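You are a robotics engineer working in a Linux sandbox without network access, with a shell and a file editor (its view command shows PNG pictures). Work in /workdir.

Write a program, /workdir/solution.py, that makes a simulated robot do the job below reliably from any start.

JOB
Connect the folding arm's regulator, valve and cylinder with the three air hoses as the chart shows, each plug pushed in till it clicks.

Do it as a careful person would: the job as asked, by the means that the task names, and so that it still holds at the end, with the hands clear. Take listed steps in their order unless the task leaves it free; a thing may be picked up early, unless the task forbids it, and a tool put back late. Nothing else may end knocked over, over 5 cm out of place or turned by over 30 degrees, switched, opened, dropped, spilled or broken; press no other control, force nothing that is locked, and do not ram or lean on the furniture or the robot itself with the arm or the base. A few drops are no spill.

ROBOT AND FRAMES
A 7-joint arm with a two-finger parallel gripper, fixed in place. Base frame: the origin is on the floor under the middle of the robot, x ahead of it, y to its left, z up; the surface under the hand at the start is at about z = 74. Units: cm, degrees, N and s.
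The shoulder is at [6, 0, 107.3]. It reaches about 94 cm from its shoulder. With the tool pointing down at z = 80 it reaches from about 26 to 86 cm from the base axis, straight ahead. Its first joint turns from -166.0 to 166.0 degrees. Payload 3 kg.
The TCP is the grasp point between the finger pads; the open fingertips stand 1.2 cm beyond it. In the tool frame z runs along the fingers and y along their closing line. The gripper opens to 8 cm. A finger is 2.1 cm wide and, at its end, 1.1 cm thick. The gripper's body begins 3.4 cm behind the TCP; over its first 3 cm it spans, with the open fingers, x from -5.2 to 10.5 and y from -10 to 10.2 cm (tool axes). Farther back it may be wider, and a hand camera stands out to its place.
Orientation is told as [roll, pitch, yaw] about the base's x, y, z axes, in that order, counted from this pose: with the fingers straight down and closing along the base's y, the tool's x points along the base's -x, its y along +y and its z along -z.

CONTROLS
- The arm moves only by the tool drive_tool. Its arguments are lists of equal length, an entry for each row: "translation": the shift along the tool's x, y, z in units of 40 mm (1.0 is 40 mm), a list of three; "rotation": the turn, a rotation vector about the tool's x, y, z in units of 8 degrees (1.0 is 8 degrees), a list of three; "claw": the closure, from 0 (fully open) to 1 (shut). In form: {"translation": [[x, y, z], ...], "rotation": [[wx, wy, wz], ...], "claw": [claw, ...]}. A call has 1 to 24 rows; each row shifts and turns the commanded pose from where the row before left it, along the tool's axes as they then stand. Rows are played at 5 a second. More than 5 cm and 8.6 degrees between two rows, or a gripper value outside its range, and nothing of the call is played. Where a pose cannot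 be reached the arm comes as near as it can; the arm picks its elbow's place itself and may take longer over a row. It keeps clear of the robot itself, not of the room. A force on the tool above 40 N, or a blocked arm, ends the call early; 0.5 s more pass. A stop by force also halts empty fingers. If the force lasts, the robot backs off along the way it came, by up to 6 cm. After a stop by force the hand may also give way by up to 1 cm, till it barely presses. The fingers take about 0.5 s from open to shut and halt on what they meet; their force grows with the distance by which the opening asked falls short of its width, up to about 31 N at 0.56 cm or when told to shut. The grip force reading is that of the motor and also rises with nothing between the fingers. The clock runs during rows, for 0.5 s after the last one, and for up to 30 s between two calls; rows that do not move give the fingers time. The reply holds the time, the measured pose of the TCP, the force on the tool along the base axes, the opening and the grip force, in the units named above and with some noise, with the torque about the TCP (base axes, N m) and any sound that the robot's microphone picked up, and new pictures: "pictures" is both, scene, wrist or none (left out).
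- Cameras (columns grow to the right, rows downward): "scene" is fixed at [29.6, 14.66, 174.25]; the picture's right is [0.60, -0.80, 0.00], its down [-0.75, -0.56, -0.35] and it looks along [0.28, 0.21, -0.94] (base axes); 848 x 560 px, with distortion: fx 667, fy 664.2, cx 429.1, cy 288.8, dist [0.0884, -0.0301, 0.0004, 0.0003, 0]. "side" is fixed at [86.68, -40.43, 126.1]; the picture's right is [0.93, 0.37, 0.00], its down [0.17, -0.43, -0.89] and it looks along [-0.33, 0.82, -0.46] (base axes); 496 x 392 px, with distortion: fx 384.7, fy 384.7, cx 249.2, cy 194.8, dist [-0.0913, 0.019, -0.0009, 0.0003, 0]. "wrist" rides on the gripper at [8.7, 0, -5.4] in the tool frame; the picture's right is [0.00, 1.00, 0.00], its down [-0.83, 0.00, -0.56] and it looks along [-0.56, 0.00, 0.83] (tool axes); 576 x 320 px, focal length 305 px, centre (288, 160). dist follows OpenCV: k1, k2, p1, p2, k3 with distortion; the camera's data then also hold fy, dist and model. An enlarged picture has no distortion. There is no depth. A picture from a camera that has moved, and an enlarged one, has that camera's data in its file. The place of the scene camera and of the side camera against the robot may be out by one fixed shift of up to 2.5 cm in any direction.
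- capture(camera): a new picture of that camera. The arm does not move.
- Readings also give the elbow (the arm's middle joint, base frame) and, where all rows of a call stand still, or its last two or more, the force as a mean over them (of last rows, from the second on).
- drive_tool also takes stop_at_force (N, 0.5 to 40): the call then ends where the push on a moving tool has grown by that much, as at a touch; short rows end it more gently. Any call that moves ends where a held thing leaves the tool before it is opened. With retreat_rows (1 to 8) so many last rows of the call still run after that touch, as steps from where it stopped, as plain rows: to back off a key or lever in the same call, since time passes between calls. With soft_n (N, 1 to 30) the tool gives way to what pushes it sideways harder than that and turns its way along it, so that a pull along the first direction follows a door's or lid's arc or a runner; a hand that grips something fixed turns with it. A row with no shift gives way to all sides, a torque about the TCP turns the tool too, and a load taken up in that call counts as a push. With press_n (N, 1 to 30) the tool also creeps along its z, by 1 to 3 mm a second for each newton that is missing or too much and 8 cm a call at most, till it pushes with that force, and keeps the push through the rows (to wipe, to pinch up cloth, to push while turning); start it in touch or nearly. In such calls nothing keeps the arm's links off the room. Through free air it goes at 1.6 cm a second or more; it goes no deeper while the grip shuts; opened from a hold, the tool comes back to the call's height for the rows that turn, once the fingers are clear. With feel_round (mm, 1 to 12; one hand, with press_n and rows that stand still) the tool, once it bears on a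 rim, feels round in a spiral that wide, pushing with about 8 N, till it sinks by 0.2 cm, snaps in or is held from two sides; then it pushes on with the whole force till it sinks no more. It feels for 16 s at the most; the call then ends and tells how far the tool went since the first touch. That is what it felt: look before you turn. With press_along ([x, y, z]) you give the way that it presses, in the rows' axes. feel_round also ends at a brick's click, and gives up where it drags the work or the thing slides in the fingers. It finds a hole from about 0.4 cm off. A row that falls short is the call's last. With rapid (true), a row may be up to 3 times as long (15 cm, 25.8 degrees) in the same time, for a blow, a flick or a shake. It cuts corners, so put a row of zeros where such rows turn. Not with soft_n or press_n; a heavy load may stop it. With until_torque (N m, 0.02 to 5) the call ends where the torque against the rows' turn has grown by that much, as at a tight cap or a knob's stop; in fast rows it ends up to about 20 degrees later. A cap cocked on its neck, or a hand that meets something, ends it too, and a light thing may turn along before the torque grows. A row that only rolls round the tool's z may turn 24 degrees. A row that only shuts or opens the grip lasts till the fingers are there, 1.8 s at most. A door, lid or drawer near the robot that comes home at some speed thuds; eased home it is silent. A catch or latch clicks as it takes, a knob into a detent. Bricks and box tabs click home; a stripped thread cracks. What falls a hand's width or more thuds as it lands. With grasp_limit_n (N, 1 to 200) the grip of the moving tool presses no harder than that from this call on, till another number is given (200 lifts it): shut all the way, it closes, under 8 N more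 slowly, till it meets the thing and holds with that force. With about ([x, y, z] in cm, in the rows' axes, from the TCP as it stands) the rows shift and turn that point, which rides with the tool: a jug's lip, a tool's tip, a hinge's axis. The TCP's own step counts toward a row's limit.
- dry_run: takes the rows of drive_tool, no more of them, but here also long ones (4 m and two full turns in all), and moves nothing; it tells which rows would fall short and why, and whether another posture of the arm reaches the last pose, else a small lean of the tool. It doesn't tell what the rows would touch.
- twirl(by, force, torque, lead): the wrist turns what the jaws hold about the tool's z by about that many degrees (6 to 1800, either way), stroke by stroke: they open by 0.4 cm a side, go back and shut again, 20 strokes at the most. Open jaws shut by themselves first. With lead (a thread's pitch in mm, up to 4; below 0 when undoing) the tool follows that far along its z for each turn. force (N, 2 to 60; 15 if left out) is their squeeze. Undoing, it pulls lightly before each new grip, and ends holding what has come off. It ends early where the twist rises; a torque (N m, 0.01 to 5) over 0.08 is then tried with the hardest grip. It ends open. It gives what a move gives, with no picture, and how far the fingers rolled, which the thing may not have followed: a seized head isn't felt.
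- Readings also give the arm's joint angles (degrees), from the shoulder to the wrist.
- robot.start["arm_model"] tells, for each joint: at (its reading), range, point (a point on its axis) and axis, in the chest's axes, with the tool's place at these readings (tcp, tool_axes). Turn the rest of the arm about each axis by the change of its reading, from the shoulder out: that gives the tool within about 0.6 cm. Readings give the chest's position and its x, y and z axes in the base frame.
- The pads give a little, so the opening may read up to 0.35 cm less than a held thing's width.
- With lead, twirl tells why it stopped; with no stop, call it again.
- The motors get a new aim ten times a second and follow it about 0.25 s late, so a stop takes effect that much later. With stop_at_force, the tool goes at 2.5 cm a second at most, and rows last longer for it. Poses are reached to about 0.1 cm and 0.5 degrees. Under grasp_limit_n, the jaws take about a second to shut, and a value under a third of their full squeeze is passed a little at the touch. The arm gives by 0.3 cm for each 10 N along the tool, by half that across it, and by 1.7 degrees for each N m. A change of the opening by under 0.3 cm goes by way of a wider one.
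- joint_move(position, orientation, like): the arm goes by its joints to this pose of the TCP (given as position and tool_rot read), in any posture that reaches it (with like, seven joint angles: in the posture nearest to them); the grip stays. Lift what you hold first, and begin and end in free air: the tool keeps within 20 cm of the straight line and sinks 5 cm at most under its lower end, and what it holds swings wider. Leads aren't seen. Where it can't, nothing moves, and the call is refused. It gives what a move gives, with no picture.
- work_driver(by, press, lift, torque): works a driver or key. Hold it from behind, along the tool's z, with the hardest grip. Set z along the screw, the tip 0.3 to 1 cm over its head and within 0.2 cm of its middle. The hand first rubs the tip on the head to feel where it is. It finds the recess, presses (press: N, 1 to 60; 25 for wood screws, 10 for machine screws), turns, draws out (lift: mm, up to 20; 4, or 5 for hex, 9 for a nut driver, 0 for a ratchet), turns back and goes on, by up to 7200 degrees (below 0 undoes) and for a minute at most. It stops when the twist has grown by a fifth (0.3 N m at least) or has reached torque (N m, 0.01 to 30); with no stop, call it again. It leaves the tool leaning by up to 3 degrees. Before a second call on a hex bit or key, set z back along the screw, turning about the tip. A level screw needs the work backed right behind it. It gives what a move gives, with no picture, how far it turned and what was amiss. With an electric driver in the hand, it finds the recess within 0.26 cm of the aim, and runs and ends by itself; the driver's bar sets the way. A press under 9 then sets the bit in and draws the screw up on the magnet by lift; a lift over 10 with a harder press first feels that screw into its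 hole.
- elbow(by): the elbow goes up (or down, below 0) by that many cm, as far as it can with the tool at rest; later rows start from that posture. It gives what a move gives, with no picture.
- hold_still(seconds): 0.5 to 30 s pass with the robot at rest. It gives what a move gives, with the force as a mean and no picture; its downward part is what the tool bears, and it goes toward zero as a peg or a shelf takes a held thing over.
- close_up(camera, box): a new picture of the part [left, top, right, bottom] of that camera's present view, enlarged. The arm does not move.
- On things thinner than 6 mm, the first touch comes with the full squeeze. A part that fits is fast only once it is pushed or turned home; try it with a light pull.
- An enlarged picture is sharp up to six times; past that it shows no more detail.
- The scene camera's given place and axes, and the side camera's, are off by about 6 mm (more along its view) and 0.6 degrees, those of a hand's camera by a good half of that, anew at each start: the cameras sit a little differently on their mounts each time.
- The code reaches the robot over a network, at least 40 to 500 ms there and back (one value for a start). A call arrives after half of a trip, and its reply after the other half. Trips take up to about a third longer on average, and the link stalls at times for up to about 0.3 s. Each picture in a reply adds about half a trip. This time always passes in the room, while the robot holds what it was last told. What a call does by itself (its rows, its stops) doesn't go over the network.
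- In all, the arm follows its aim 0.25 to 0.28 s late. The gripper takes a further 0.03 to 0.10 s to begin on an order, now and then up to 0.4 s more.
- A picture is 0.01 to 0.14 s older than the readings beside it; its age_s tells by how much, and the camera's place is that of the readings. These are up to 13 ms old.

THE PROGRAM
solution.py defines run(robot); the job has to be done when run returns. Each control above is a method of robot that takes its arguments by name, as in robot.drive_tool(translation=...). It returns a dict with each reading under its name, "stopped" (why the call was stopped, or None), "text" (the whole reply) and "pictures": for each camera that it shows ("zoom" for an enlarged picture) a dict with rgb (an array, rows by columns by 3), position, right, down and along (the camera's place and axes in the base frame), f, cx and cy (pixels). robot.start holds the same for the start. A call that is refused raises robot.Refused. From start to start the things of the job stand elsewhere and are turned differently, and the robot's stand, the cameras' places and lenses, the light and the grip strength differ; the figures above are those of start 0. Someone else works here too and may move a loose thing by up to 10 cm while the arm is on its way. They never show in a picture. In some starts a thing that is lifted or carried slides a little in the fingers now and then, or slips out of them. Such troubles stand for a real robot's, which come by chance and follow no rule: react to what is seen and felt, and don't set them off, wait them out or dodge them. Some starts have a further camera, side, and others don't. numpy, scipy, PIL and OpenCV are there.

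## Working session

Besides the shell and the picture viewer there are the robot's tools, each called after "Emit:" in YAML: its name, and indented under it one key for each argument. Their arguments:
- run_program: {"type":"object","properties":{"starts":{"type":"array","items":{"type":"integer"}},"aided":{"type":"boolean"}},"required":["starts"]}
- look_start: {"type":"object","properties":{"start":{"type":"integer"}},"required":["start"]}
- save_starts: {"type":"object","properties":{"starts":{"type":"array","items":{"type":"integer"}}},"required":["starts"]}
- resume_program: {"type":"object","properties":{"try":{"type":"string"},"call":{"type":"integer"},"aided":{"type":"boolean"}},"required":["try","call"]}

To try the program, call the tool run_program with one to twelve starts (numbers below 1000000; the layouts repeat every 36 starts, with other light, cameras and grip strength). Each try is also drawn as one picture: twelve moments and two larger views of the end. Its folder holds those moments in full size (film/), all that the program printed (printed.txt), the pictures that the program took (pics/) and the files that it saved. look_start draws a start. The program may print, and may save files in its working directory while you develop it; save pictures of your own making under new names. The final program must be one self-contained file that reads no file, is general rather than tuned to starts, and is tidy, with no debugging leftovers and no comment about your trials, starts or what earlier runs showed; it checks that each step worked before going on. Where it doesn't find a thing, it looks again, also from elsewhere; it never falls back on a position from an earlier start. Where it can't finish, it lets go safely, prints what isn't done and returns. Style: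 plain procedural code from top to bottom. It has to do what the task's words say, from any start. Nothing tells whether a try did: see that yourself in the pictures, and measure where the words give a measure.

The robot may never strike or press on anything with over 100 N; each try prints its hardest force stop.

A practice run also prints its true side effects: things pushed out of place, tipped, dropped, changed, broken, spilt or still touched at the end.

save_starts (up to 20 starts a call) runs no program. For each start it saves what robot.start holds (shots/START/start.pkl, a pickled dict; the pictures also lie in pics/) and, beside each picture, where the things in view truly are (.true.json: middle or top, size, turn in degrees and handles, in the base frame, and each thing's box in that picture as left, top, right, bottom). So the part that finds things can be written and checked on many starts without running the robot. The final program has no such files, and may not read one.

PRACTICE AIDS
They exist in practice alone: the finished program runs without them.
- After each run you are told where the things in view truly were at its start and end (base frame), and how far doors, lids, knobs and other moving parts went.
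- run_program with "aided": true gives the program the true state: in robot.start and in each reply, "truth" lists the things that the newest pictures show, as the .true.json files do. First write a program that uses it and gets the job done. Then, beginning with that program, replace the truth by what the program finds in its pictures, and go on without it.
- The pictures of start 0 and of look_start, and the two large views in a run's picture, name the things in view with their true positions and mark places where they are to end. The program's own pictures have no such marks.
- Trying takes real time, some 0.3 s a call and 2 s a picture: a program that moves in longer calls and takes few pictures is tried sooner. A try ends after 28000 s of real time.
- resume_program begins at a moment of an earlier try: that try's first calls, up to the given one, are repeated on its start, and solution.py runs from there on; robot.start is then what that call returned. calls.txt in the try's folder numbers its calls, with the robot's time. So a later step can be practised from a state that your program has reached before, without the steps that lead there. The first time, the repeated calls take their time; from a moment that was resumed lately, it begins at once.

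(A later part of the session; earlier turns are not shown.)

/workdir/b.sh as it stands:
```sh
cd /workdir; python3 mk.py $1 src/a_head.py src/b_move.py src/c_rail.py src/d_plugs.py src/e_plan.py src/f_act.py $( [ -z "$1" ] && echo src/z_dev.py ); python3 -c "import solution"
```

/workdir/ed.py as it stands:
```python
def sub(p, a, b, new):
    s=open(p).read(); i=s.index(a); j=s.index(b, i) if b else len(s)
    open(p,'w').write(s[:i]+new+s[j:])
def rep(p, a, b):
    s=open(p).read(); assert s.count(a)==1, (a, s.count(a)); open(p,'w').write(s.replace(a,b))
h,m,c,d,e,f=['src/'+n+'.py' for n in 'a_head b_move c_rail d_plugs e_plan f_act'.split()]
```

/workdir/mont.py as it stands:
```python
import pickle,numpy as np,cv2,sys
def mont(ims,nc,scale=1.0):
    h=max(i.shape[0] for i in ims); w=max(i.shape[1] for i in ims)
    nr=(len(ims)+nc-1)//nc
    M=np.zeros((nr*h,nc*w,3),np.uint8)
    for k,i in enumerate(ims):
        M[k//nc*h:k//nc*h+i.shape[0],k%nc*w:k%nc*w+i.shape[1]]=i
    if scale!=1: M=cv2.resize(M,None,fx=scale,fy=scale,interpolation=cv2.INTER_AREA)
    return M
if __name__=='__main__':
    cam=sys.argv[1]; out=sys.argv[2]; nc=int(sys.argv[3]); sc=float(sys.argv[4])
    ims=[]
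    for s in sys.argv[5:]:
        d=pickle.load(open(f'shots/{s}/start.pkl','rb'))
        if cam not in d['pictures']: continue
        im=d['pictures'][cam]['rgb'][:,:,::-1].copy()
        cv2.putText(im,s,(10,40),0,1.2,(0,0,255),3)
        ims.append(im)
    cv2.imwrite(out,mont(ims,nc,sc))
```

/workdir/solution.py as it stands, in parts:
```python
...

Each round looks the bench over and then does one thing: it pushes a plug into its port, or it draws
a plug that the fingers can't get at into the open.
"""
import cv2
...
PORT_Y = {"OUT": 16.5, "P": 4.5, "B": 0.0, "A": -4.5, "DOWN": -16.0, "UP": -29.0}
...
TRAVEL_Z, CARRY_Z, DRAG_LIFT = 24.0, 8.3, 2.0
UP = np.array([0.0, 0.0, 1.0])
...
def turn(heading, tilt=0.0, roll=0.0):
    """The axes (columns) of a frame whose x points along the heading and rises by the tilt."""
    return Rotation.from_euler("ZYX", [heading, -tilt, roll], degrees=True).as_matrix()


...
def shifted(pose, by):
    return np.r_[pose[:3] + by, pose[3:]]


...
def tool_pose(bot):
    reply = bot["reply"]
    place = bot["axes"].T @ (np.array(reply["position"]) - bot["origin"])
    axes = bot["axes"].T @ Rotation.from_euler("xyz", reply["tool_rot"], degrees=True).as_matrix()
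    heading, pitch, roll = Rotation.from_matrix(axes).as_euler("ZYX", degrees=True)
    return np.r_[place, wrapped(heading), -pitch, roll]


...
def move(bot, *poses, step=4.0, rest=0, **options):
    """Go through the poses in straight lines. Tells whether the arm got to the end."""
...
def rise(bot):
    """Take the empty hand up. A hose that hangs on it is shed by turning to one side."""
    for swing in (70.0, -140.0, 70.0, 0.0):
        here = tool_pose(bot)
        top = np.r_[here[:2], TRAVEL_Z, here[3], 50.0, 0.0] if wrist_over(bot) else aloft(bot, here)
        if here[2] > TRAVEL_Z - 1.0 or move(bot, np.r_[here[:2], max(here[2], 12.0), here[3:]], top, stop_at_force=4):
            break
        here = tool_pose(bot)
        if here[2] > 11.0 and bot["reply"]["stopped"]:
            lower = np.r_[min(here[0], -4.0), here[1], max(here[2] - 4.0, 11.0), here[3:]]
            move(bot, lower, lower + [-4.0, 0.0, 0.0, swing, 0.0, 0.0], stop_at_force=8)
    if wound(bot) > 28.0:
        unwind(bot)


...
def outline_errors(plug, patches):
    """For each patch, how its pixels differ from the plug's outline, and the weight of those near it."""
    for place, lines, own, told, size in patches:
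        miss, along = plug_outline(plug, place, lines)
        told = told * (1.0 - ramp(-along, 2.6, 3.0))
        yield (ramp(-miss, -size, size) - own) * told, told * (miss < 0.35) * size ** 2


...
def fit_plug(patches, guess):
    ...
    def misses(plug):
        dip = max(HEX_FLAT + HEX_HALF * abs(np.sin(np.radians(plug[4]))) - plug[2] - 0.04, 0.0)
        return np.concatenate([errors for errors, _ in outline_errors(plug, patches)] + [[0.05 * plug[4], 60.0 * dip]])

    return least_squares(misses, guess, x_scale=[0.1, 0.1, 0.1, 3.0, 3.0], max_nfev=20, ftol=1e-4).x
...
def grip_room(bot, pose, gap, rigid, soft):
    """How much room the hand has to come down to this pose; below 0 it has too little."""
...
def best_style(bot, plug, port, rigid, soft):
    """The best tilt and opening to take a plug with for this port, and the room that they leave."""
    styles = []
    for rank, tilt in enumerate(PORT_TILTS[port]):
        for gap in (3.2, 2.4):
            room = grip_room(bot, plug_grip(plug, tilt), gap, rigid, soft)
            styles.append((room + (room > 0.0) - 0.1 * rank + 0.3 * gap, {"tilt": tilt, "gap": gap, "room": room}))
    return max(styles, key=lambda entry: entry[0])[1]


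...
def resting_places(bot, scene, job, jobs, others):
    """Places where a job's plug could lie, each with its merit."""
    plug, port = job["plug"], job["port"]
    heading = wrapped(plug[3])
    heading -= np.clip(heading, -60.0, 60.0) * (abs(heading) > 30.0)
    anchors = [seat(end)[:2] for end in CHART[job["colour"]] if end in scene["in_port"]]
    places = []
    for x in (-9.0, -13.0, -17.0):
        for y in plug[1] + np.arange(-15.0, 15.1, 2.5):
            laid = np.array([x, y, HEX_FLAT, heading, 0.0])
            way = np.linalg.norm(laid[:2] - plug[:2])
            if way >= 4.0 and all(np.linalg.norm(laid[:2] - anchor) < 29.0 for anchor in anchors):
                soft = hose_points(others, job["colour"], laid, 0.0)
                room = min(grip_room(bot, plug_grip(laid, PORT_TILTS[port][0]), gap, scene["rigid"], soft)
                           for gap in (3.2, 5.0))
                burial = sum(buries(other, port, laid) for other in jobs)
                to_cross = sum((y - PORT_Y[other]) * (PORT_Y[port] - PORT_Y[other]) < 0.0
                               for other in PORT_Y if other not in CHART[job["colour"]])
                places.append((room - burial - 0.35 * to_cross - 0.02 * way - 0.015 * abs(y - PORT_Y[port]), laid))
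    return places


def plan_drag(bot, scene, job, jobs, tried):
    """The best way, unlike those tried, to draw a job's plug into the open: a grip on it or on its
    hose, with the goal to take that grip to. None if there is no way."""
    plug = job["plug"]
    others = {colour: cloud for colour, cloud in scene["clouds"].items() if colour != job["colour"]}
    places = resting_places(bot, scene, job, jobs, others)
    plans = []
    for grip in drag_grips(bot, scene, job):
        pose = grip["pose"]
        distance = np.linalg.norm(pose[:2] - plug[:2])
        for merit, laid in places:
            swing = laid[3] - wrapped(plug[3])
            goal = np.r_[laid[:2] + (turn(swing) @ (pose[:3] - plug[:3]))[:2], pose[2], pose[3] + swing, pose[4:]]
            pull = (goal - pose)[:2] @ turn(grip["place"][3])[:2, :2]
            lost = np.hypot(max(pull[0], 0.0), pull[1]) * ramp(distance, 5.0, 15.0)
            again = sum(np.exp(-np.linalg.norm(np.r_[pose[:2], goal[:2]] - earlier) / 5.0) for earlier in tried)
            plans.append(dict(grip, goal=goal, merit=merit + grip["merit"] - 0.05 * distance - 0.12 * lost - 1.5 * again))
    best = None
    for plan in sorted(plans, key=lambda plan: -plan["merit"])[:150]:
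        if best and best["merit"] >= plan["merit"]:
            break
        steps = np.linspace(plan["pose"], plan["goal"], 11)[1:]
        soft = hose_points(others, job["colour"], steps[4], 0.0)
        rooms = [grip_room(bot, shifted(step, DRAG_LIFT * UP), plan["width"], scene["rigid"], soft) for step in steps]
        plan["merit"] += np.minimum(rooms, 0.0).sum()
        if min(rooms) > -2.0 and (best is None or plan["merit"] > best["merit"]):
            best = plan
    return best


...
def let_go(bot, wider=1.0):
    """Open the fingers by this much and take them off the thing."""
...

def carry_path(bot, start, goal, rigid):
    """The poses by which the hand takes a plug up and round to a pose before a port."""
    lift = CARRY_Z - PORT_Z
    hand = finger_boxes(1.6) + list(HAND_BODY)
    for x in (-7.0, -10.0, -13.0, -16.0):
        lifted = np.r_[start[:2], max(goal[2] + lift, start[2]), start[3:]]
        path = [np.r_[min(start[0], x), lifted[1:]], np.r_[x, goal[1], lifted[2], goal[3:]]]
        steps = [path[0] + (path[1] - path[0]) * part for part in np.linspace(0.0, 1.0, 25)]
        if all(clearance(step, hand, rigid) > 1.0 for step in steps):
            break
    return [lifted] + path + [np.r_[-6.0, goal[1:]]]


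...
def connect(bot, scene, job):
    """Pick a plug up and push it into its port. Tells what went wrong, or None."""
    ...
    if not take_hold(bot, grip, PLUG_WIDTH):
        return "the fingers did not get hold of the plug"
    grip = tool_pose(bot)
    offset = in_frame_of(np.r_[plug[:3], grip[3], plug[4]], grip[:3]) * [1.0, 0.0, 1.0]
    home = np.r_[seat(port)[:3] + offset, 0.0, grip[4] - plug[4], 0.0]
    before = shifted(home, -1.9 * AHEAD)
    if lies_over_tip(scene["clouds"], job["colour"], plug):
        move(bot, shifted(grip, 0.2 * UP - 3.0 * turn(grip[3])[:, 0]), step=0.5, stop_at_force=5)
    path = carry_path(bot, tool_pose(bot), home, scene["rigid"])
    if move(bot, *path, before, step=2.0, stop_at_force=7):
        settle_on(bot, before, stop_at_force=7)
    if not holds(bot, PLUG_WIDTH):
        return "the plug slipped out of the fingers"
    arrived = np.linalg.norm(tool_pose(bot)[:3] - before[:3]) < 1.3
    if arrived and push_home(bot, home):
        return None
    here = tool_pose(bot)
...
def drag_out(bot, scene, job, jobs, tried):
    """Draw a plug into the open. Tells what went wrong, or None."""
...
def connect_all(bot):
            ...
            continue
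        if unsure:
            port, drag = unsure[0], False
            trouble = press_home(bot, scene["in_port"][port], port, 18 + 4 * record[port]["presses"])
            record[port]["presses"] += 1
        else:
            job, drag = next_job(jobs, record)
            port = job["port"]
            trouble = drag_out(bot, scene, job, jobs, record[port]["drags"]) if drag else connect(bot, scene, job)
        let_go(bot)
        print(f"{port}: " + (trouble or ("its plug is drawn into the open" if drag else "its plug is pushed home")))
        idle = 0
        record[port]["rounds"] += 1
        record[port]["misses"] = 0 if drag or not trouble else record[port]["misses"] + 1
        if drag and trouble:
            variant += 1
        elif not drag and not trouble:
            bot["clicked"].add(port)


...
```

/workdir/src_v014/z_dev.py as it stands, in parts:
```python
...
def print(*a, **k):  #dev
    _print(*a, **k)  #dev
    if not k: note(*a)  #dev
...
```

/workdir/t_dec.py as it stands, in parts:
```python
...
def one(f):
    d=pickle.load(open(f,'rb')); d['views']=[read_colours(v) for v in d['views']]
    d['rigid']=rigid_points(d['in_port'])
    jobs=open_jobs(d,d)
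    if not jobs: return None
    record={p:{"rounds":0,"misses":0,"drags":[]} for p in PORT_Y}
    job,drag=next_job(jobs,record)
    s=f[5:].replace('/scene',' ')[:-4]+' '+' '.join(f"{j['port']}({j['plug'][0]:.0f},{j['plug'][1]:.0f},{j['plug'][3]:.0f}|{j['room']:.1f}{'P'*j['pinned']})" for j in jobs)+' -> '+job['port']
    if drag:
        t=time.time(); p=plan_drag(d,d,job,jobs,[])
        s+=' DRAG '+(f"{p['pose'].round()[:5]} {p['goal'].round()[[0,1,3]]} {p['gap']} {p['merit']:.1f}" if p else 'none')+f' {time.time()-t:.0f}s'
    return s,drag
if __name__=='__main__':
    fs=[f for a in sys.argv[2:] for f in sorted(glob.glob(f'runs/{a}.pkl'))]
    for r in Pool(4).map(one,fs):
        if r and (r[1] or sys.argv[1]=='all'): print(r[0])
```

```bash
cd /workdir; rm -rf src_v028; cp -r src src_v028; python3 - <<'E'
from ed import *
rep(m, '''        if here[2] > TRAVEL_Z - 1.0 or move(bot, np.r_[here[:2], max(here[2], 12.0), here[3:]], top, stop_at_force=4):
''', '''        over_rail = np.r_[here[:2], max(here[2], 12.0), here[3:]]
        if here[2] > TRAVEL_Z - 1.0 or move(bot, over_rail, top, stop_at_force=4):
''')
rep(d, '''        return np.concatenate([errors for errors, _ in outline_errors(plug, patches)] + [[0.05 * plug[4], 60.0 * dip]])
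''', '''        outline = [errors for errors, _ in outline_errors(plug, patches)]
        return np.concatenate(outline + [[0.05 * plug[4], 60.0 * dip]])
''')
rep(e, '''            styles.append((room + (room > 0.0) - 0.1 * rank + 0.3 * gap, {"tilt": tilt, "gap": gap, "room": room}))
''', '''            merit = room + (room > 0.0) - 0.1 * rank + 0.3 * gap
            styles.append((merit, {"tilt": tilt, "gap": gap, "room": room}))
''')
rep(e, '''                places.append((room - burial - 0.35 * to_cross - 0.02 * way - 0.015 * abs(y - PORT_Y[port]), laid))
''', '''                merit = room - burial - 0.35 * to_cross - 0.02 * way - 0.015 * abs(y - PORT_Y[port])
                places.append((merit, laid))
''')
rep(e, '''            goal = np.r_[laid[:2] + (turn(swing) @ (pose[:3] - plug[:3]))[:2], pose[2], pose[3] + swing, pose[4:]]
''', '''            offset = turn(swing) @ (pose[:3] - plug[:3])
            goal = np.r_[laid[:2] + offset[:2], pose[2], pose[3] + swing, pose[4:]]
''')
rep(e, '''            plans.append(dict(grip, goal=goal, merit=merit + grip["merit"] - 0.05 * distance - 0.12 * lost - 1.5 * again))
''', '''            cost = 0.05 * distance + 0.12 * lost + 1.5 * again
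            plans.append(dict(grip, goal=goal, merit=merit + grip["merit"] - cost))
''')
rep(e, '''        rooms = [grip_room(bot, shifted(step, DRAG_LIFT * UP), plan["width"], scene["rigid"], soft) for step in steps]
''', '''        rooms = [grip_room(bot, shifted(step, DRAG_LIFT * UP), plan["width"], scene["rigid"], soft)
                 for step in steps]
''')
rep(f, 'def carry_path(bot, start, goal, rigid):', 'def carry_path(start, goal, rigid):')
rep(f, 'path = carry_path(bot, tool_pose(bot), home', 'path = carry_path(tool_pose(bot), home')
rep(f, '''            trouble = drag_out(bot, scene, job, jobs, record[port]["drags"]) if drag else connect(bot, scene, job)
        let_go(bot)
        print(f"{port}: " + (trouble or ("its plug is drawn into the open" if drag else "its plug is pushed home")))
''', '''            if drag:
                trouble = drag_out(bot, scene, job, jobs, record[port]["drags"])
            else:
                trouble = connect(bot, scene, job)
        let_go(bot)
        outcome = "its plug is drawn into the open" if drag else "its plug is pushed home"
        print(f"{port}: {trouble or outcome}")
''')
rep(h, '''Each round looks the bench over and then does one thing: it pushes a plug into its port, or it draws
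a plug that the fingers can't get at into the open.
''', '''Each round looks the bench over and then does one thing: it pushes a plug into its port till it
clicks, or it draws a plug that the fingers can't get at into the open. When all six have clicked,
close-ups tell whether each sits right against its port, and one that doesn't is pressed again.
''')
E
sh b.sh final; wc solution.py; awk 'length>112{print FILENAME": "FNR": "length}' solution.py; sed -n '/^def connect_all/,$p' solution.py
```

```text
 1140  6808 53394 solution.py
def connect_all(bot):
    """Work round by round until every port is done. Gives the ports that are not."""
    record = {port: {"rounds": 0, "misses": 0, "presses": 0, "drags": []} for port in PORT_Y}
    variant = idle = 0
    for rounds_left in range(ROUNDS, -1, -1):
        scene = survey(bot, variant)
        scene["rigid"] = rigid_points(scene["in_port"])
        undone = ports_undone(bot, scene) or ports_gaping(bot)
        if not undone or not rounds_left or idle > 5:
            return undone
        unsure = [port for port in undone if port in scene["in_port"] and record[port]["presses"] < 4]
        jobs = open_jobs(bot, scene) or (unseen_jobs(bot, scene) if idle >= 2 else [])
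        if not unsure and not jobs:
            print("No plug to work on is in sight; looking from elsewhere.")
            variant, idle = variant + 1, idle + 1
            continue
        if unsure:
            port, drag = unsure[0], False
            trouble = press_home(bot, scene["in_port"][port], port, 18 + 4 * record[port]["presses"])
            record[port]["presses"] += 1
        else:
            job, drag = next_job(jobs, record)
            port = job["port"]
            if drag:
                trouble = drag_out(bot, scene, job, jobs, record[port]["drags"])
            else:
                trouble = connect(bot, scene, job)
        let_go(bot)
        outcome = "its plug is drawn into the open" if drag else "its plug is pushed home"
        print(f"{port}: {trouble or outcome}")
        idle = 0
        record[port]["rounds"] += 1
        record[port]["misses"] = 0 if drag or not trouble else record[port]["misses"] + 1
        if drag and trouble:
            variant += 1
        elif not drag and not trouble:
            bot["clicked"].add(port)


def new_state(robot):
    """The robot with its last reply, the grip asked of it, what it heard, the ports that have
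    clicked, the working frame and the error of the hand camera's mount."""
    return {"robot": robot, "reply": robot.start, "claw": 0.0, "heard": "", "clicked": set(),
            "origin": BENCH_HEIGHT * UP, "axes": np.eye(3), "mount": np.zeros(6)}


def run(robot):
    bot = new_state(robot)
    try:
        if not find_rail(bot):
            print("Not done: the rail was not found, and no hose is connected.")
            return
        undone = connect_all(bot)
    except robot.Refused as refusal:
        print("The robot refused a move:", refusal)
        undone = [port for port in PORT_Y if port not in bot["clicked"]]
        if bot["claw"] == 1.0:
            set_down(bot, 1.8)
        rise(bot)
    if undone:
        print("Not done: the ports " + ", ".join(undone) + " are not known to be connected.")
    else:
        print("All six plugs have clicked and sit in their ports.")
```

Emit:
run_program:
  starts: [39,61]

```text
start 39: the program ran to its end; ended at 639 s after 250 calls; force stops 0; side effects: none; picture: runs/029_start39/film.png
truly, at the start (base frame, cm): blue air hose middle [32.7, 29.0, 74.6]; blue hose plug middle [29.9, 43.3, 74.7], turned -34.0 degrees; blue hose plug middle [47.5, 35.3, 74.7], turned -30.0 degrees; red air hose middle [57.3, 8.6, 74.4]; red hose plug middle [66.2, 21.4, 74.7], turned -75.0 degrees; red hose plug middle [71.5, 2.1, 74.7], turned -75.0 degrees; yellow air hose middle [37.1, 23.7, 74.4]; yellow hose plug middle [43.4, 38.1, 74.7], turned -63.0 degrees; yellow hose plug middle [51.8, 20.8, 74.7], turned -60.0 degrees
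truly, at the end (base frame, cm): blue air hose middle [36.6, 39.5, 76.7]; blue hose plug middle [40.9, 52.2, 79.2], turned -45.0 degrees; blue hose plug middle [49.4, 43.8, 79.2], turned -45.0 degrees; red air hose middle [51.3, 24.8, 76.8]; red hose plug middle [55.8, 37.4, 79.2], turned -45.0 degrees; red hose plug middle [63.9, 29.3, 79.2], turned -45.0 degrees; yellow air hose middle [55.5, 23.0, 77.0]; yellow hose plug middle [52.6, 40.6, 79.2], turned -45.0 degrees; yellow hose plug middle [73.1, 20.1, 79.2], turned -46.0 degrees; hose chart middle [79.0, 48.5, 87.3], turned -41.0 degrees
P: its plug is drawn into the open
B: its plug is pushed home
P: its plug is pushed home
A: its plug is pushed home
UP: its plug is pushed home
DOWN: its plug is pushed home
OUT: its plug is drawn into the open
OUT: its plug is pushed home
All six plugs have clicked and sit in their ports.

start 61: the program ran to its end; ended at 534 s after 214 calls; force stops 0; side effects: none; picture: runs/029_start61/film.png
truly, at the start (base frame, cm): blue air hose middle [23.4, 41.6, 74.4]; blue hose plug middle [31.5, 54.8, 74.7], turned -71.0 degrees; blue hose plug middle [37.8, 36.5, 74.7], turned -68.0 degrees; red air hose middle [64.5, 2.1, 74.4]; red hose plug middle [65.3, 17.7, 74.7], turned -43.0 degrees; red hose plug middle [80.0, 4.0, 74.7], turned -43.0 degrees; yellow air hose middle [44.7, 25.7, 74.4]; yellow hose plug middle [44.5, 41.1, 74.7], turned -40.0 degrees; yellow hose plug middle [59.9, 29.0, 74.7], turned -38.0 degrees
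truly, at the end (base frame, cm): blue air hose middle [36.7, 39.4, 76.6]; blue hose plug middle [40.9, 52.2, 79.2], turned -45.0 degrees; blue hose plug middle [49.4, 43.7, 79.1], turned -45.0 degrees; red air hose middle [51.3, 24.8, 76.8]; red hose plug middle [55.8, 37.4, 79.2], turned -45.0 degrees; red hose plug middle [63.9, 29.3, 79.2], turned -45.0 degrees; yellow air hose middle [55.5, 23.1, 76.9]; yellow hose plug middle [52.6, 40.6, 79.2], turned -45.0 degrees; yellow hose plug middle [73.1, 20.1, 79.2], turned -45.0 degrees; hose chart middle [83.9, 45.5, 87.3], turned -44.0 degrees
B: its plug is pushed home
A: its plug is pushed home
P: its plug is pushed home
UP: the plug slipped out of the fingers
UP: its plug is pushed home
OUT: its plug is pushed home
DOWN: its plug is pushed home
All six plugs have clicked and sit in their ports.
```

Emit:
run_program:
  starts: [26,27,28,29,30,31,32,33,34,35]

```text
start 26: the program ran to its end; ended at 606 s after 246 calls; force stops 0; side effects: none; picture: runs/030_start26/film.png
truly, at the start (base frame, cm): blue air hose middle [28.6, 32.0, 74.4]; blue hose plug middle [25.0, 47.2, 74.7], turned -27.0 degrees; blue hose plug middle [42.9, 38.2, 74.7], turned -27.0 degrees; red air hose middle [53.9, -3.9, 73.8]; red hose plug middle [60.6, 10.1, 74.8], turned -65.0 degrees; red hose plug middle [68.9, -8.1, 74.7], turned -65.0 degrees; yellow air hose middle [44.9, 16.5, 74.4]; yellow hose plug middle [48.0, 31.8, 74.7], turned -52.0 degrees; yellow hose plug middle [60.5, 16.1, 74.7], turned -52.0 degrees
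truly, at the end (base frame, cm): blue air hose middle [40.2, 35.9, 76.7]; blue hose plug middle [44.5, 48.7, 79.2], turned -45.0 degrees; blue hose plug middle [53.0, 40.2, 79.2], turned -45.0 degrees; red air hose middle [54.8, 21.3, 76.8]; red hose plug middle [59.3, 33.9, 79.2], turned -45.0 degrees; red hose plug middle [67.5, 25.7, 79.2], turned -45.0 degrees; yellow air hose middle [59.1, 19.5, 77.0]; yellow hose plug middle [56.1, 37.0, 79.1], turned -45.0 degrees; yellow hose plug middle [76.6, 16.6, 79.2], turned -45.0 degrees; hose chart middle [85.4, 42.8, 87.3], turned -41.0 degrees
B: its plug is pushed home
P: the plug slipped out of the fingers
P: its plug is pushed home
A: its plug is pushed home
UP: its plug is pushed home
DOWN: its plug is pushed home
OUT: its plug is drawn into the open
OUT: its plug is pushed home
All six plugs have clicked and sit in their ports.

start 27: the program ran to its end; ended at 530 s after 200 calls; force stops 0; side effects: none; picture: runs/030_start27/film.png
truly, at the start (base frame, cm): blue air hose middle [37.1, 32.7, 74.4]; blue hose plug middle [30.4, 46.8, 74.7], turned -14.0 degrees; blue hose plug middle [49.8, 41.8, 74.7], turned -14.0 degrees; red air hose middle [65.2, 1.2, 74.4]; red hose plug middle [76.3, 12.2, 74.7], turned -85.0 degrees; red hose plug middle [78.1, -7.8, 74.7], turned -85.0 degrees; yellow air hose middle [56.8, 17.9, 74.4]; yellow hose plug middle [55.2, 33.5, 74.7], turned -34.0 degrees; yellow hose plug middle [71.8, 22.3, 74.7], turned -34.0 degrees
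truly, at the end (base frame, cm): blue air hose middle [47.3, 35.9, 76.7]; blue hose plug middle [51.5, 48.7, 79.2], turned -45.0 degrees; blue hose plug middle [60.0, 40.2, 79.2], turned -44.0 degrees; red air hose middle [61.9, 21.2, 76.8]; red hose plug middle [66.4, 33.9, 79.2], turned -45.0 degrees; red hose plug middle [74.5, 25.7, 79.2], turned -44.0 degrees; yellow air hose middle [66.2, 19.5, 76.9]; yellow hose plug middle [63.2, 37.0, 79.2], turned -45.0 degrees; yellow hose plug middle [83.7, 16.5, 79.2], turned -45.0 degrees; hose chart middle [98.4, 41.2, 87.3], turned -48.0 degrees
B: its plug is pushed home
A: its plug is pushed home
P: its plug is pushed home
UP: its plug is pushed home
OUT: its plug is pushed home
DOWN: its plug is pushed home
All six plugs have clicked and sit in their ports.

start 28: the program ran to its end; ended at 555 s after 232 calls; force stops 0; side effects: none; picture: runs/030_start28/film.png
truly, at the start (base frame, cm): blue air hose middle [21.2, 40.7, 74.5]; blue hose plug middle [20.0, 56.5, 74.7], turned -34.0 degrees; blue hose plug middle [36.5, 44.1, 74.8], turned -37.0 degrees; red air hose middle [69.9, 5.0, 74.4]; red hose plug middle [64.7, 19.6, 74.7], turned -20.0 degrees; red hose plug middle [83.5, 12.8, 74.7], turned -20.0 degrees; yellow air hose middle [35.4, 32.2, 74.4]; yellow hose plug middle [33.4, 47.5, 74.7], turned -35.0 degrees; yellow hose plug middle [50.5, 36.9, 74.7], turned -33.0 degrees
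truly, at the end (base frame, cm): blue air hose middle [40.2, 44.6, 77.6]; blue hose plug middle [40.9, 59.3, 79.2], turned -45.0 degrees; blue hose plug middle [49.4, 50.8, 79.2], turned -44.0 degrees; red air hose middle [51.5, 31.6, 76.8]; red hose plug middle [55.8, 44.5, 79.2], turned -45.0 degrees; red hose plug middle [63.9, 36.3, 79.2], turned -45.0 degrees; yellow air hose middle [54.8, 31.1, 77.0]; yellow hose plug middle [52.6, 47.7, 79.2], turned -46.0 degrees; yellow hose plug middle [73.1, 27.2, 79.1], turned -47.0 degrees; hose chart middle [78.9, 58.9, 87.3], turned -49.0 degrees
B: its plug is pushed home
A: its plug is pushed home
P: its plug is drawn into the open
P: its plug is pushed home
UP: its plug is pushed home
OUT: its plug is pushed home
DOWN: its plug is pushed home
All six plugs have clicked and sit in their ports.

start 29: the program ran to its end; ended at 481 s after 195 calls; force stops 0; side effects: none; picture: runs/030_start29/film.png
truly, at the start (base frame, cm): blue air hose middle [41.7, 28.0, 74.5]; blue hose plug middle [40.3, 44.1, 74.7], turned -31.0 degrees; blue hose plug middle [56.2, 32.0, 74.8], turned -32.0 degrees; red air hose middle [71.5, 9.9, 74.4]; red hose plug middle [73.1, 25.4, 74.7], turned -46.0 degrees; red hose plug middle [87.1, 11.1, 74.7], turned -46.0 degrees; yellow air hose middle [56.5, 24.7, 74.4]; yellow hose plug middle [52.0, 39.7, 74.7], turned -24.0 degrees; yellow hose plug middle [70.4, 31.7, 74.7], turned -23.0 degrees
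truly, at the end (base frame, cm): blue air hose middle [47.3, 43.0, 76.7]; blue hose plug middle [51.5, 55.8, 79.2], turned -46.0 degrees; blue hose plug middle [60.0, 47.3, 79.2], turned -45.0 degrees; red air hose middle [61.9, 28.4, 76.8]; red hose plug middle [66.4, 40.9, 79.2], turned -45.0 degrees; red hose plug middle [74.5, 32.8, 79.2], turned -45.0 degrees; yellow air hose middle [66.1, 26.6, 76.9]; yellow hose plug middle [63.2, 44.1, 79.2], turned -45.0 degrees; yellow hose plug middle [83.7, 23.6, 79.2], turned -45.0 degrees; hose chart middle [99.1, 44.4, 87.3], turned -52.0 degrees
B: its plug is pushed home
P: its plug is pushed home
A: its plug is pushed home
UP: its plug is pushed home
OUT: its plug is pushed home
DOWN: its plug is pushed home
All six plugs have clicked and sit in their ports.

start 30: the program ran to its end; ended at 618 s after 227 calls; force stops 0; side effects: none; picture: runs/030_start30/film.png
truly, at the start (base frame, cm): blue air hose middle [34.1, 60.3, 74.4]; blue hose plug middle [45.1, 71.3, 74.7], turned -85.0 degrees; blue hose plug middle [46.9, 51.4, 74.7], turned -85.0 degrees; red air hose middle [73.0, -0.2, 74.4]; red hose plug middle [68.7, 14.8, 74.7], turned -24.0 degrees; red hose plug middle [87.0, 6.7, 74.7], turned -24.0 degrees; yellow air hose middle [49.1, 30.5, 74.4]; yellow hose plug middle [57.6, 43.6, 74.7], turned -73.0 degrees; yellow hose plug middle [63.5, 24.5, 74.7], turned -73.0 degrees
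truly, at the end (base frame, cm): blue air hose middle [50.6, 42.3, 77.4]; blue hose plug middle [60.0, 47.3, 79.2], turned -45.0 degrees; blue hose plug middle [51.6, 55.8, 79.2], turned -44.0 degrees; red air hose middle [61.9, 28.3, 76.8]; red hose plug middle [66.4, 40.9, 79.2], turned -45.0 degrees; red hose plug middle [74.5, 32.8, 79.2], turned -44.0 degrees; yellow air hose middle [66.1, 26.6, 77.0]; yellow hose plug middle [63.2, 44.1, 79.2], turned -45.0 degrees; yellow hose plug middle [83.7, 23.6, 79.2], turned -45.0 degrees; hose chart middle [94.0, 54.1, 87.3], turned -45.0 degrees
B: its plug is pushed home
A: its plug is pushed home
UP: its plug is pushed home
OUT: its plug is pushed home
DOWN: its plug is pushed home
No plug to work on is in sight; looking from elsewhere.
P: its plug is pushed home
All six plugs have clicked and sit in their ports.

start 31: the program ran to its end; ended at 668 s after 251 calls; force stops 0; side effects: none; picture: runs/030_start31/film.png
truly, at the start (base frame, cm): blue air hose middle [19.3, 49.5, 74.4]; blue hose plug middle [22.5, 64.7, 74.7], turned -52.0 degrees; blue hose plug middle [35.0, 49.1, 74.7], turned -52.0 degrees; red air hose middle [45.6, 9.1, 74.3]; red hose plug middle [48.0, 24.5, 74.7], turned -49.0 degrees; red hose plug middle [61.2, 9.5, 74.7], turned -49.0 degrees; yellow air hose middle [38.6, 27.0, 74.5]; yellow hose plug middle [47.0, 40.1, 74.7], turned -73.0 degrees; yellow hose plug middle [53.0, 21.0, 74.8], turned -73.0 degrees
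truly, at the end (base frame, cm): blue air hose middle [33.1, 43.0, 76.7]; blue hose plug middle [37.4, 55.8, 79.1], turned -45.0 degrees; blue hose plug middle [45.9, 47.3, 79.2], turned -45.0 degrees; red air hose middle [47.7, 28.4, 76.6]; red hose plug middle [52.3, 40.9, 79.2], turned -45.0 degrees; red hose plug middle [60.4, 32.8, 79.2], turned -45.0 degrees; yellow air hose middle [51.9, 26.5, 77.3]; yellow hose plug middle [49.1, 44.1, 79.2], turned -44.0 degrees; yellow hose plug middle [69.5, 23.6, 79.2], turned -46.0 degrees; hose chart middle [74.3, 56.7, 87.3], turned -44.0 degrees
B: its plug is pushed home
P: its plug is pushed home
A: its plug is pushed home
UP: its plug is pushed home
OUT: its plug is pushed home
DOWN: the plug slipped out of the fingers
DOWN: its plug is drawn into the open
DOWN: its plug is pushed home
All six plugs have clicked and sit in their ports.

start 32: the program ran to its end; ended at 501 s after 202 calls; force stops 0; side effects: none; picture: runs/030_start32/film.png
truly, at the start (base frame, cm): blue air hose middle [17.7, 48.1, 74.4]; blue hose plug middle [26.9, 60.7, 74.7], turned -76.0 degrees; blue hose plug middle [31.7, 41.3, 74.7], turned -76.0 degrees; red air hose middle [49.7, 9.0, 74.4]; red hose plug middle [57.7, 22.4, 74.7], turned -71.0 degrees; red hose plug middle [64.3, 3.5, 74.7], turned -71.0 degrees; yellow air hose middle [37.2, 25.8, 74.4]; yellow hose plug middle [41.3, 40.9, 74.7], turned -55.0 degrees; yellow hose plug middle [52.7, 24.4, 74.7], turned -55.0 degrees
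truly, at the end (base frame, cm): blue air hose middle [33.1, 43.0, 76.7]; blue hose plug middle [37.4, 55.8, 79.2], turned -45.0 degrees; blue hose plug middle [45.9, 47.3, 79.2], turned -45.0 degrees; red air hose middle [47.7, 28.4, 76.8]; red hose plug middle [52.2, 40.9, 79.2], turned -45.0 degrees; red hose plug middle [60.4, 32.8, 79.2], turned -45.0 degrees; yellow air hose middle [52.0, 26.6, 77.0]; yellow hose plug middle [49.1, 44.1, 79.2], turned -45.0 degrees; yellow hose plug middle [69.6, 23.6, 79.2], turned -45.0 degrees; hose chart middle [81.5, 43.3, 87.3], turned -48.0 degrees
B: its plug is pushed home
P: its plug is pushed home
A: its plug is pushed home
UP: its plug is pushed home
OUT: its plug is pushed home
DOWN: its plug is pushed home
All six plugs have clicked and sit in their ports.

start 33: the program ran to its end; ended at 1498 s after 631 calls; force stops 0; side effects: none; picture: runs/030_start33/film.png
truly, at the start (base frame, cm): blue air hose middle [29.2, 43.1, 74.5]; blue hose plug middle [22.6, 56.7, 74.7], turned -15.0 degrees; blue hose plug middle [41.1, 53.1, 74.8], turned -11.0 degrees; red air hose middle [58.7, 6.9, 74.4]; red hose plug middle [58.8, 22.5, 74.7], turned -40.0 degrees; red hose plug middle [74.1, 9.6, 74.7], turned -40.0 degrees; yellow air hose middle [37.8, 36.8, 74.6]; yellow hose plug middle [47.9, 47.4, 74.7], turned -89.0 degrees; yellow hose plug middle [51.5, 27.7, 74.7], turned -88.0 degrees
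truly, at the end (base frame, cm): blue air hose middle [39.1, 45.2, 77.2]; blue hose plug middle [40.9, 59.3, 79.2], turned -45.0 degrees; blue hose plug middle [49.4, 50.8, 79.2], turned -43.0 degrees; red air hose middle [50.4, 36.0, 77.1]; red hose plug middle [63.9, 36.4, 79.2], turned -46.0 degrees; red hose plug middle [55.8, 44.5, 79.2], turned -44.0 degrees; yellow air hose middle [40.3, 30.9, 74.8]; yellow hose plug middle [52.4, 47.4, 79.2], turned -44.0 degrees; yellow hose plug middle [33.9, 22.1, 59.4], turned -149.0 degrees; hose chart middle [82.5, 59.7, 87.3], turned -45.0 degrees
B: its plug is pushed home
P: its plug is drawn into the open
P: its plug is drawn into the open
P: its plug is pushed home
OUT: its plug is pushed home
DOWN: its plug is pushed home
A: its plug is pushed home
No plug to work on is in sight; looking from elsewhere.
No plug to work on is in sight; looking from elsewhere.
UP: its plug is drawn into the open
No plug to work on is in sight; looking from elsewhere.
No plug to work on is in sight; looking from elsewhere.
UP: its hose did not come all the way
No plug to work on is in sight; looking from elsewhere.
No plug to work on is in sight; looking from elsewhere.
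UP: its hose did not come all the way
No plug to work on is in sight; looking from elsewhere.
No plug to work on is in sight; looking from elsewhere.
UP: its plug is drawn into the open
No plug to work on is in sight; looking from elsewhere.
No plug to work on is in sight; looking from elsewhere.
UP: its hose did not come all the way
No plug to work on is in sight; looking from elsewhere.
No plug to work on is in sight; looking from elsewhere.
UP: its hose did not come all the way
No plug to work on is in sight; looking from elsewhere.
No plug to work on is in sight; looking from elsewhere.
UP: its hose did not come all the way
No plug to work on is in sight; looking from elsewhere.
No plug to work on is in sight; looking from elsewhere.
UP: its hose did not come all the way
No plug to work on is in sight; looking from elsewhere.
Not done: the ports UP are not known to be connected.

start 34: the program ran to its end; ended at 673 s after 240 calls; force stops 0; side effects: none; picture: runs/030_start34/film.png
truly, at the start (base frame, cm): blue air hose middle [49.6, -0.7, 74.5]; blue hose plug middle [61.5, 8.9, 74.7], turned -91.0 degrees; blue hose plug middle [61.7, -10.5, 74.7], turned -90.0 degrees; red air hose middle [45.7, -39.6, 74.3]; red hose plug middle [60.5, -34.7, 74.7], turned -111.0 degrees; red hose plug middle [53.2, -53.3, 74.7], turned -111.0 degrees; yellow air hose middle [53.1, -3.8, 74.4]; yellow hose plug middle [67.3, 2.7, 74.7], turned -105.0 degrees; yellow hose plug middle [62.0, -16.6, 74.7], turned -105.0 degrees
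truly, at the end (base frame, cm): blue air hose middle [60.0, -1.9, 77.5]; blue hose plug middle [70.9, 8.0, 79.1], turned -90.0 degrees; blue hose plug middle [70.9, -4.0, 79.2], turned -89.0 degrees; red air hose middle [58.8, -19.1, 76.8]; red hose plug middle [70.9, -13.0, 79.2], turned -90.0 degrees; red hose plug middle [70.9, -24.5, 79.2], turned -90.0 degrees; yellow air hose middle [60.8, -21.8, 77.1]; yellow hose plug middle [70.9, -8.5, 79.2], turned -91.0 degrees; yellow hose plug middle [70.9, -37.5, 79.2], turned -91.0 degrees; hose chart middle [95.5, -31.9, 87.3], turned -99.0 degrees
P: its plug is pushed home
B: the plug slipped out of the fingers
B: its plug is pushed home
A: its plug is pushed home
UP: the plug slipped out of the fingers
UP: its plug is pushed home
OUT: its plug is pushed home
DOWN: its plug is pushed home
All six plugs have clicked and sit in their ports.

start 35: the program ran to its end; ended at 602 s after 232 calls; force stops 0; side effects: none; picture: runs/030_start35/film.png
truly, at the start (base frame, cm): blue air hose middle [24.1, 60.1, 74.4]; blue hose plug middle [29.2, 74.9, 74.7], turned -59.0 degrees; blue hose plug middle [39.6, 57.8, 74.7], turned -59.0 degrees; red air hose middle [53.8, 16.3, 74.3]; red hose plug middle [57.7, 31.4, 74.7], turned -54.0 degrees; red hose plug middle [69.3, 15.1, 74.7], turned -54.0 degrees; yellow air hose middle [38.7, 37.8, 74.4]; yellow hose plug middle [43.8, 52.6, 74.7], turned -59.0 degrees; yellow hose plug middle [54.1, 35.4, 74.7], turned -59.0 degrees
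truly, at the end (base frame, cm): blue air hose middle [36.7, 53.6, 76.7]; blue hose plug middle [40.9, 66.4, 79.2], turned -45.0 degrees; blue hose plug middle [49.4, 57.9, 79.2], turned -45.0 degrees; red air hose middle [51.3, 39.0, 76.8]; red hose plug middle [55.8, 51.5, 79.2], turned -45.0 degrees; red hose plug middle [63.9, 43.4, 79.2], turned -45.0 degrees; yellow air hose middle [55.5, 37.2, 77.0]; yellow hose plug middle [52.6, 54.7, 79.2], turned -45.0 degrees; yellow hose plug middle [73.1, 34.2, 79.2], turned -45.0 degrees; hose chart middle [76.7, 62.9, 87.3], turned -42.0 degrees
B: its plug is pushed home
P: its plug is pushed home
A: its plug is drawn into the open
A: its plug is pushed home
UP: its plug is pushed home
OUT: its plug is pushed home
DOWN: its plug is pushed home
All six plugs have clicked and sit in their ports.
```

View /workdir/runs/030_start33/film.png

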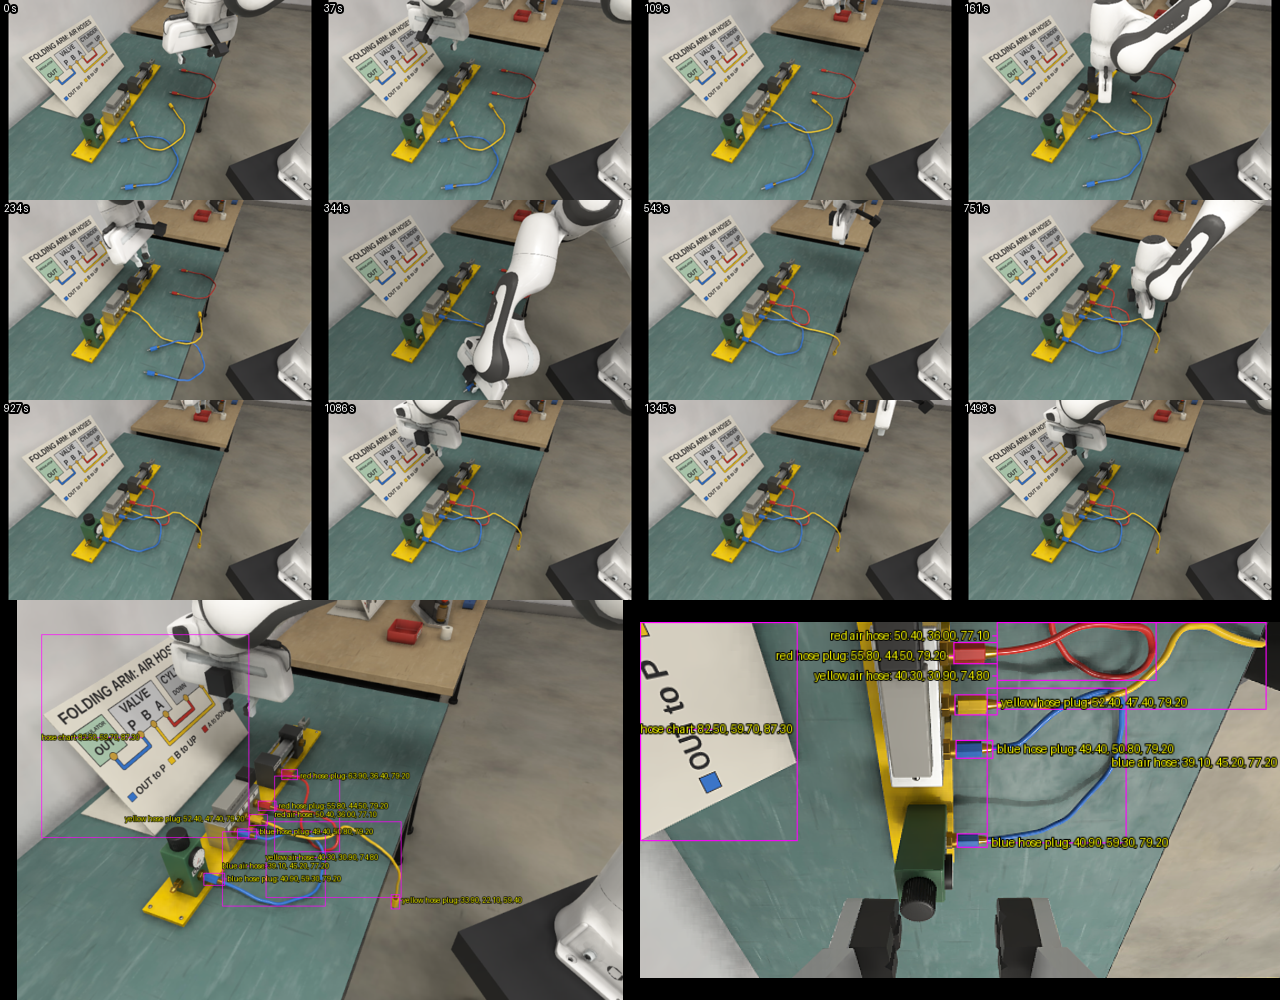

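```bash
cd /workdir; cp solution.py solution_v030.py; ls runs/030_start33/film runs/030_start33/pics | head -70 | tr '\n' ' '; awk '{printf "%s:%s%s ", $1, $2, substr($4,1,1)} NR==175{exit}' runs/030_start33/calls.txt
```

```text
runs/030_start33/film: 00_0s.png 01_37s.png 02_109s.png 03_161s.png 04_234s.png 05_344s.png 06_543s.png 07_751s.png 08_927s.png 09_1086s.png 10_1345s.png 11_1498s.png  runs/030_start33/pics: 000_scene.json 000_scene.png 000_side.json 000_side.png 000_wrist.json 000_wrist.png 001_scene.json 001_scene.png 003_wrist.json 003_wrist.png 006_wrist.json 006_wrist.png 008_wrist.json 008_wrist.png 010_wrist.json 010_wrist.png 013_wrist.json 013_wrist.png 015_wrist.json 015_wrist.png 017_wrist.json 017_wrist.png 020_wrist.json 020_wrist.png 022_wrist.json 022_wrist.png 029_wrist.json 029_wrist.png 031_wrist.json 031_wrist.png 034_wrist.json 034_wrist.png 036_wrist.json 036_wrist.png 039_wrist.json 039_wrist.png 041_wrist.json 041_wrist.png 045_wrist.json 045_wrist.png 061_wrist.json 061_wrist.png 064_wrist.json 064_wrist.png 066_wrist.json 066_wrist.png 069_wrist.json 069_wrist.png 071_wrist.json 071_wrist.png 074_wrist.json 074_wrist.png 094_wrist.json 094_wrist.png 097_wrist.json 1:0.1c 2:4.1d 3:4.2c 4:8.0d 5:8.1c 6:10.1d 7:10.2c 8:12.5d 9:12.6c 10:14.6d 11:14.7c 12:16.8d 13:16.9c 14:19.0d 15:19.1c 16:21.4d 17:21.4c 18:23.5d 19:23.6c 20:29.3d 21:30.7d 22:33.2j 23:37.0d 24:37.1c 25:41.4d 26:41.5c 27:44.3d 28:44.4c 29:47.5d 30:47.6c 31:50.7d 32:50.8c 33:55.3d 34:55.4c 35:66.2d 36:69.7d 37:69.8c 38:73.0d 39:73.8d 40:76.6d 41:78.0d 42:86.1d 43:86.9d 44:90.5d 45:92.0d 46:94.2d 47:100.4d 48:104.2d 49:104.3c 50:108.6d 51:108.7c 52:111.5d 53:111.6c 54:114.5d 55:114.6c 56:117.6d 57:117.7c 58:122.1d 59:122.2c 60:128.7d 61:131.7j 62:133.7d 63:137.1d 64:139.5d 65:140.3d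 66:142.5d 67:143.9d 68:147.9d 69:149.5d 70:150.9d 71:153.2d 72:155.3d 73:160.9d 74:165.6d 75:165.6c 76:169.8d 77:169.9c 78:172.6d 79:172.7c 80:175.7d 81:175.8c 82:178.7d 83:178.8c 84:183.2d 85:183.3c 86:191.0d 87:194.4d 88:196.8d 89:199.0d 90:200.4d 91:205.8d 92:207.7d 93:209.1d 94:211.3d 95:213.5d 96:219.5d 97:223.3d 98:223.5c 99:227.8d 100:227.9c 101:230.7d 102:230.8c 103:233.8d 104:233.9c 105:236.9d 106:237.0c 107:241.4d 108:241.5c 109:248.8d 110:252.2d 111:252.3c 112:255.6d 113:256.4d 114:258.6d 115:260.0d 116:271.2d 117:272.0d 118:272.8d 119:274.9d 120:275.9d 121:280.5d 122:281.5d 123:290.4d 124:291.8d 125:294.0d 126:300.4d 127:302.0d 128:303.9j 129:307.7d 130:307.8c 131:312.1d 132:312.1c 133:315.0d 134:315.0c 135:318.1d 136:318.2c 137:321.3d 138:321.4c 139:325.8d 140:325.9c 141:333.6d 142:337.1d 143:337.1c 144:340.6d 145:342.8d 146:344.2d 147:357.4d 148:358.2d 149:359.1d 150:362.7d 151:364.1d 152:366.3d 153:372.6d 154:375.2d 155:381.8j 156:385.6d 157:385.7c 158:390.0d 159:390.0c 160:392.9d 161:393.0c 162:396.0d 163:396.1c 164:399.2d 165:399.3c 166:403.8d 167:403.9c 168:412.5d 169:415.9d 170:416.0c 171:419.3d 172:421.5d 173:422.9d 174:433.2d 175:434.0d 
```

```bash
cd /workdir; sh b.sh; cat vs.py; cat t_dec.py
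```

```text
import pickle,sys,cv2,numpy as np
from mont import mont
from solution import turn, FIXTURES, PORT_Y
def cloud_img(d,W=576,H=320,k=6.0):
    im=np.full((H,W,3),30,np.uint8)
    P=lambda x,y:(int((42-y)*k),int((10-x)*k))
    for b in FIXTURES[:8]: cv2.rectangle(im,P(b[0,0],b[0,1]),P(b[1,0],b[1,1]),(90,90,90),1)
    pts=np.concatenate([np.c_[c,np.full(len(c),i)] for i,c in enumerate(d['clouds'].values())]); pts=pts[np.argsort(pts[:,2])]
    for x,y,z,w,i in pts:
        col=np.array([(255,120,0),(0,220,220),(0,0,255)][int(i)])*(1 if z<1.2 else .6)+(0 if z<1.2 else 100 if z>2.5 else 0)
        cv2.rectangle(im,P(x,y),P(x-.2,y-.2),col.tolist(),-1)
    for c,pl in d['loose'].items():
        for p in pl:
            t=p[:3]+4*turn(p[3])[:,0]; cv2.line(im,P(*p[:2]),P(*t[:2]),(0,255,0),1)
    return im
if __name__=='__main__':
    run=sys.argv[1]; ks=[int(c) for c in sys.argv[2]]; ims=[]
    for n in sys.argv[3:]:
        d=pickle.load(open(f'runs/{run}/scene{int(n):02d}.pkl','rb'))
        ims+=[d['views'][k]['rgb'][::-1,::-1,::-1].copy() for k in ks]+[cloud_img(d)]
        cv2.putText(ims[-1],n,(5,20),0,.7,(255,0,255),2)
    cv2.imwrite('v/a.png',mont(ims,len(ks)+1 if len(ks)<3 else (4 if len(ks)>3 else 4),1 if len(ks)<3 else .8))
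from solution import *
import solution,sys,glob,time
from multiprocessing import Pool
solution.note=lambda *a:None
def one(f):
    d=pickle.load(open(f,'rb')); d['views']=[read_colours(v) for v in d['views']]
    d['rigid']=rigid_points(d['in_port'])
    jobs=open_jobs(d,d)
    if not jobs: return None
    record={p:{"rounds":0,"misses":0,"drags":[]} for p in PORT_Y}
    job,drag=next_job(jobs,record)
    s=f[5:].replace('/scene',' ')[:-4]+' '+' '.join(f"{j['port']}({j['plug'][0]:.0f},{j['plug'][1]:.0f},{j['plug'][3]:.0f}|{j['room']:.1f}{'P'*j['pinned']})" for j in jobs)+' -> '+job['port']
    if drag:
        t=time.time(); p=plan_drag(d,d,job,jobs,[])
        s+=' DRAG '+(f"{p['pose'].round()[:5]} {p['goal'].round()[[0,1,3]]} {p['gap']} {p['merit']:.1f}" if p else 'none')+f' {time.time()-t:.0f}s'
    return s,drag
if __name__=='__main__':
    fs=[f for a in sys.argv[2:] for f in sorted(glob.glob(f'runs/{a}.pkl'))]
    for r in Pool(4).map(one,fs):
        if r and (r[1] or sys.argv[1]=='all'): print(r[0])
```

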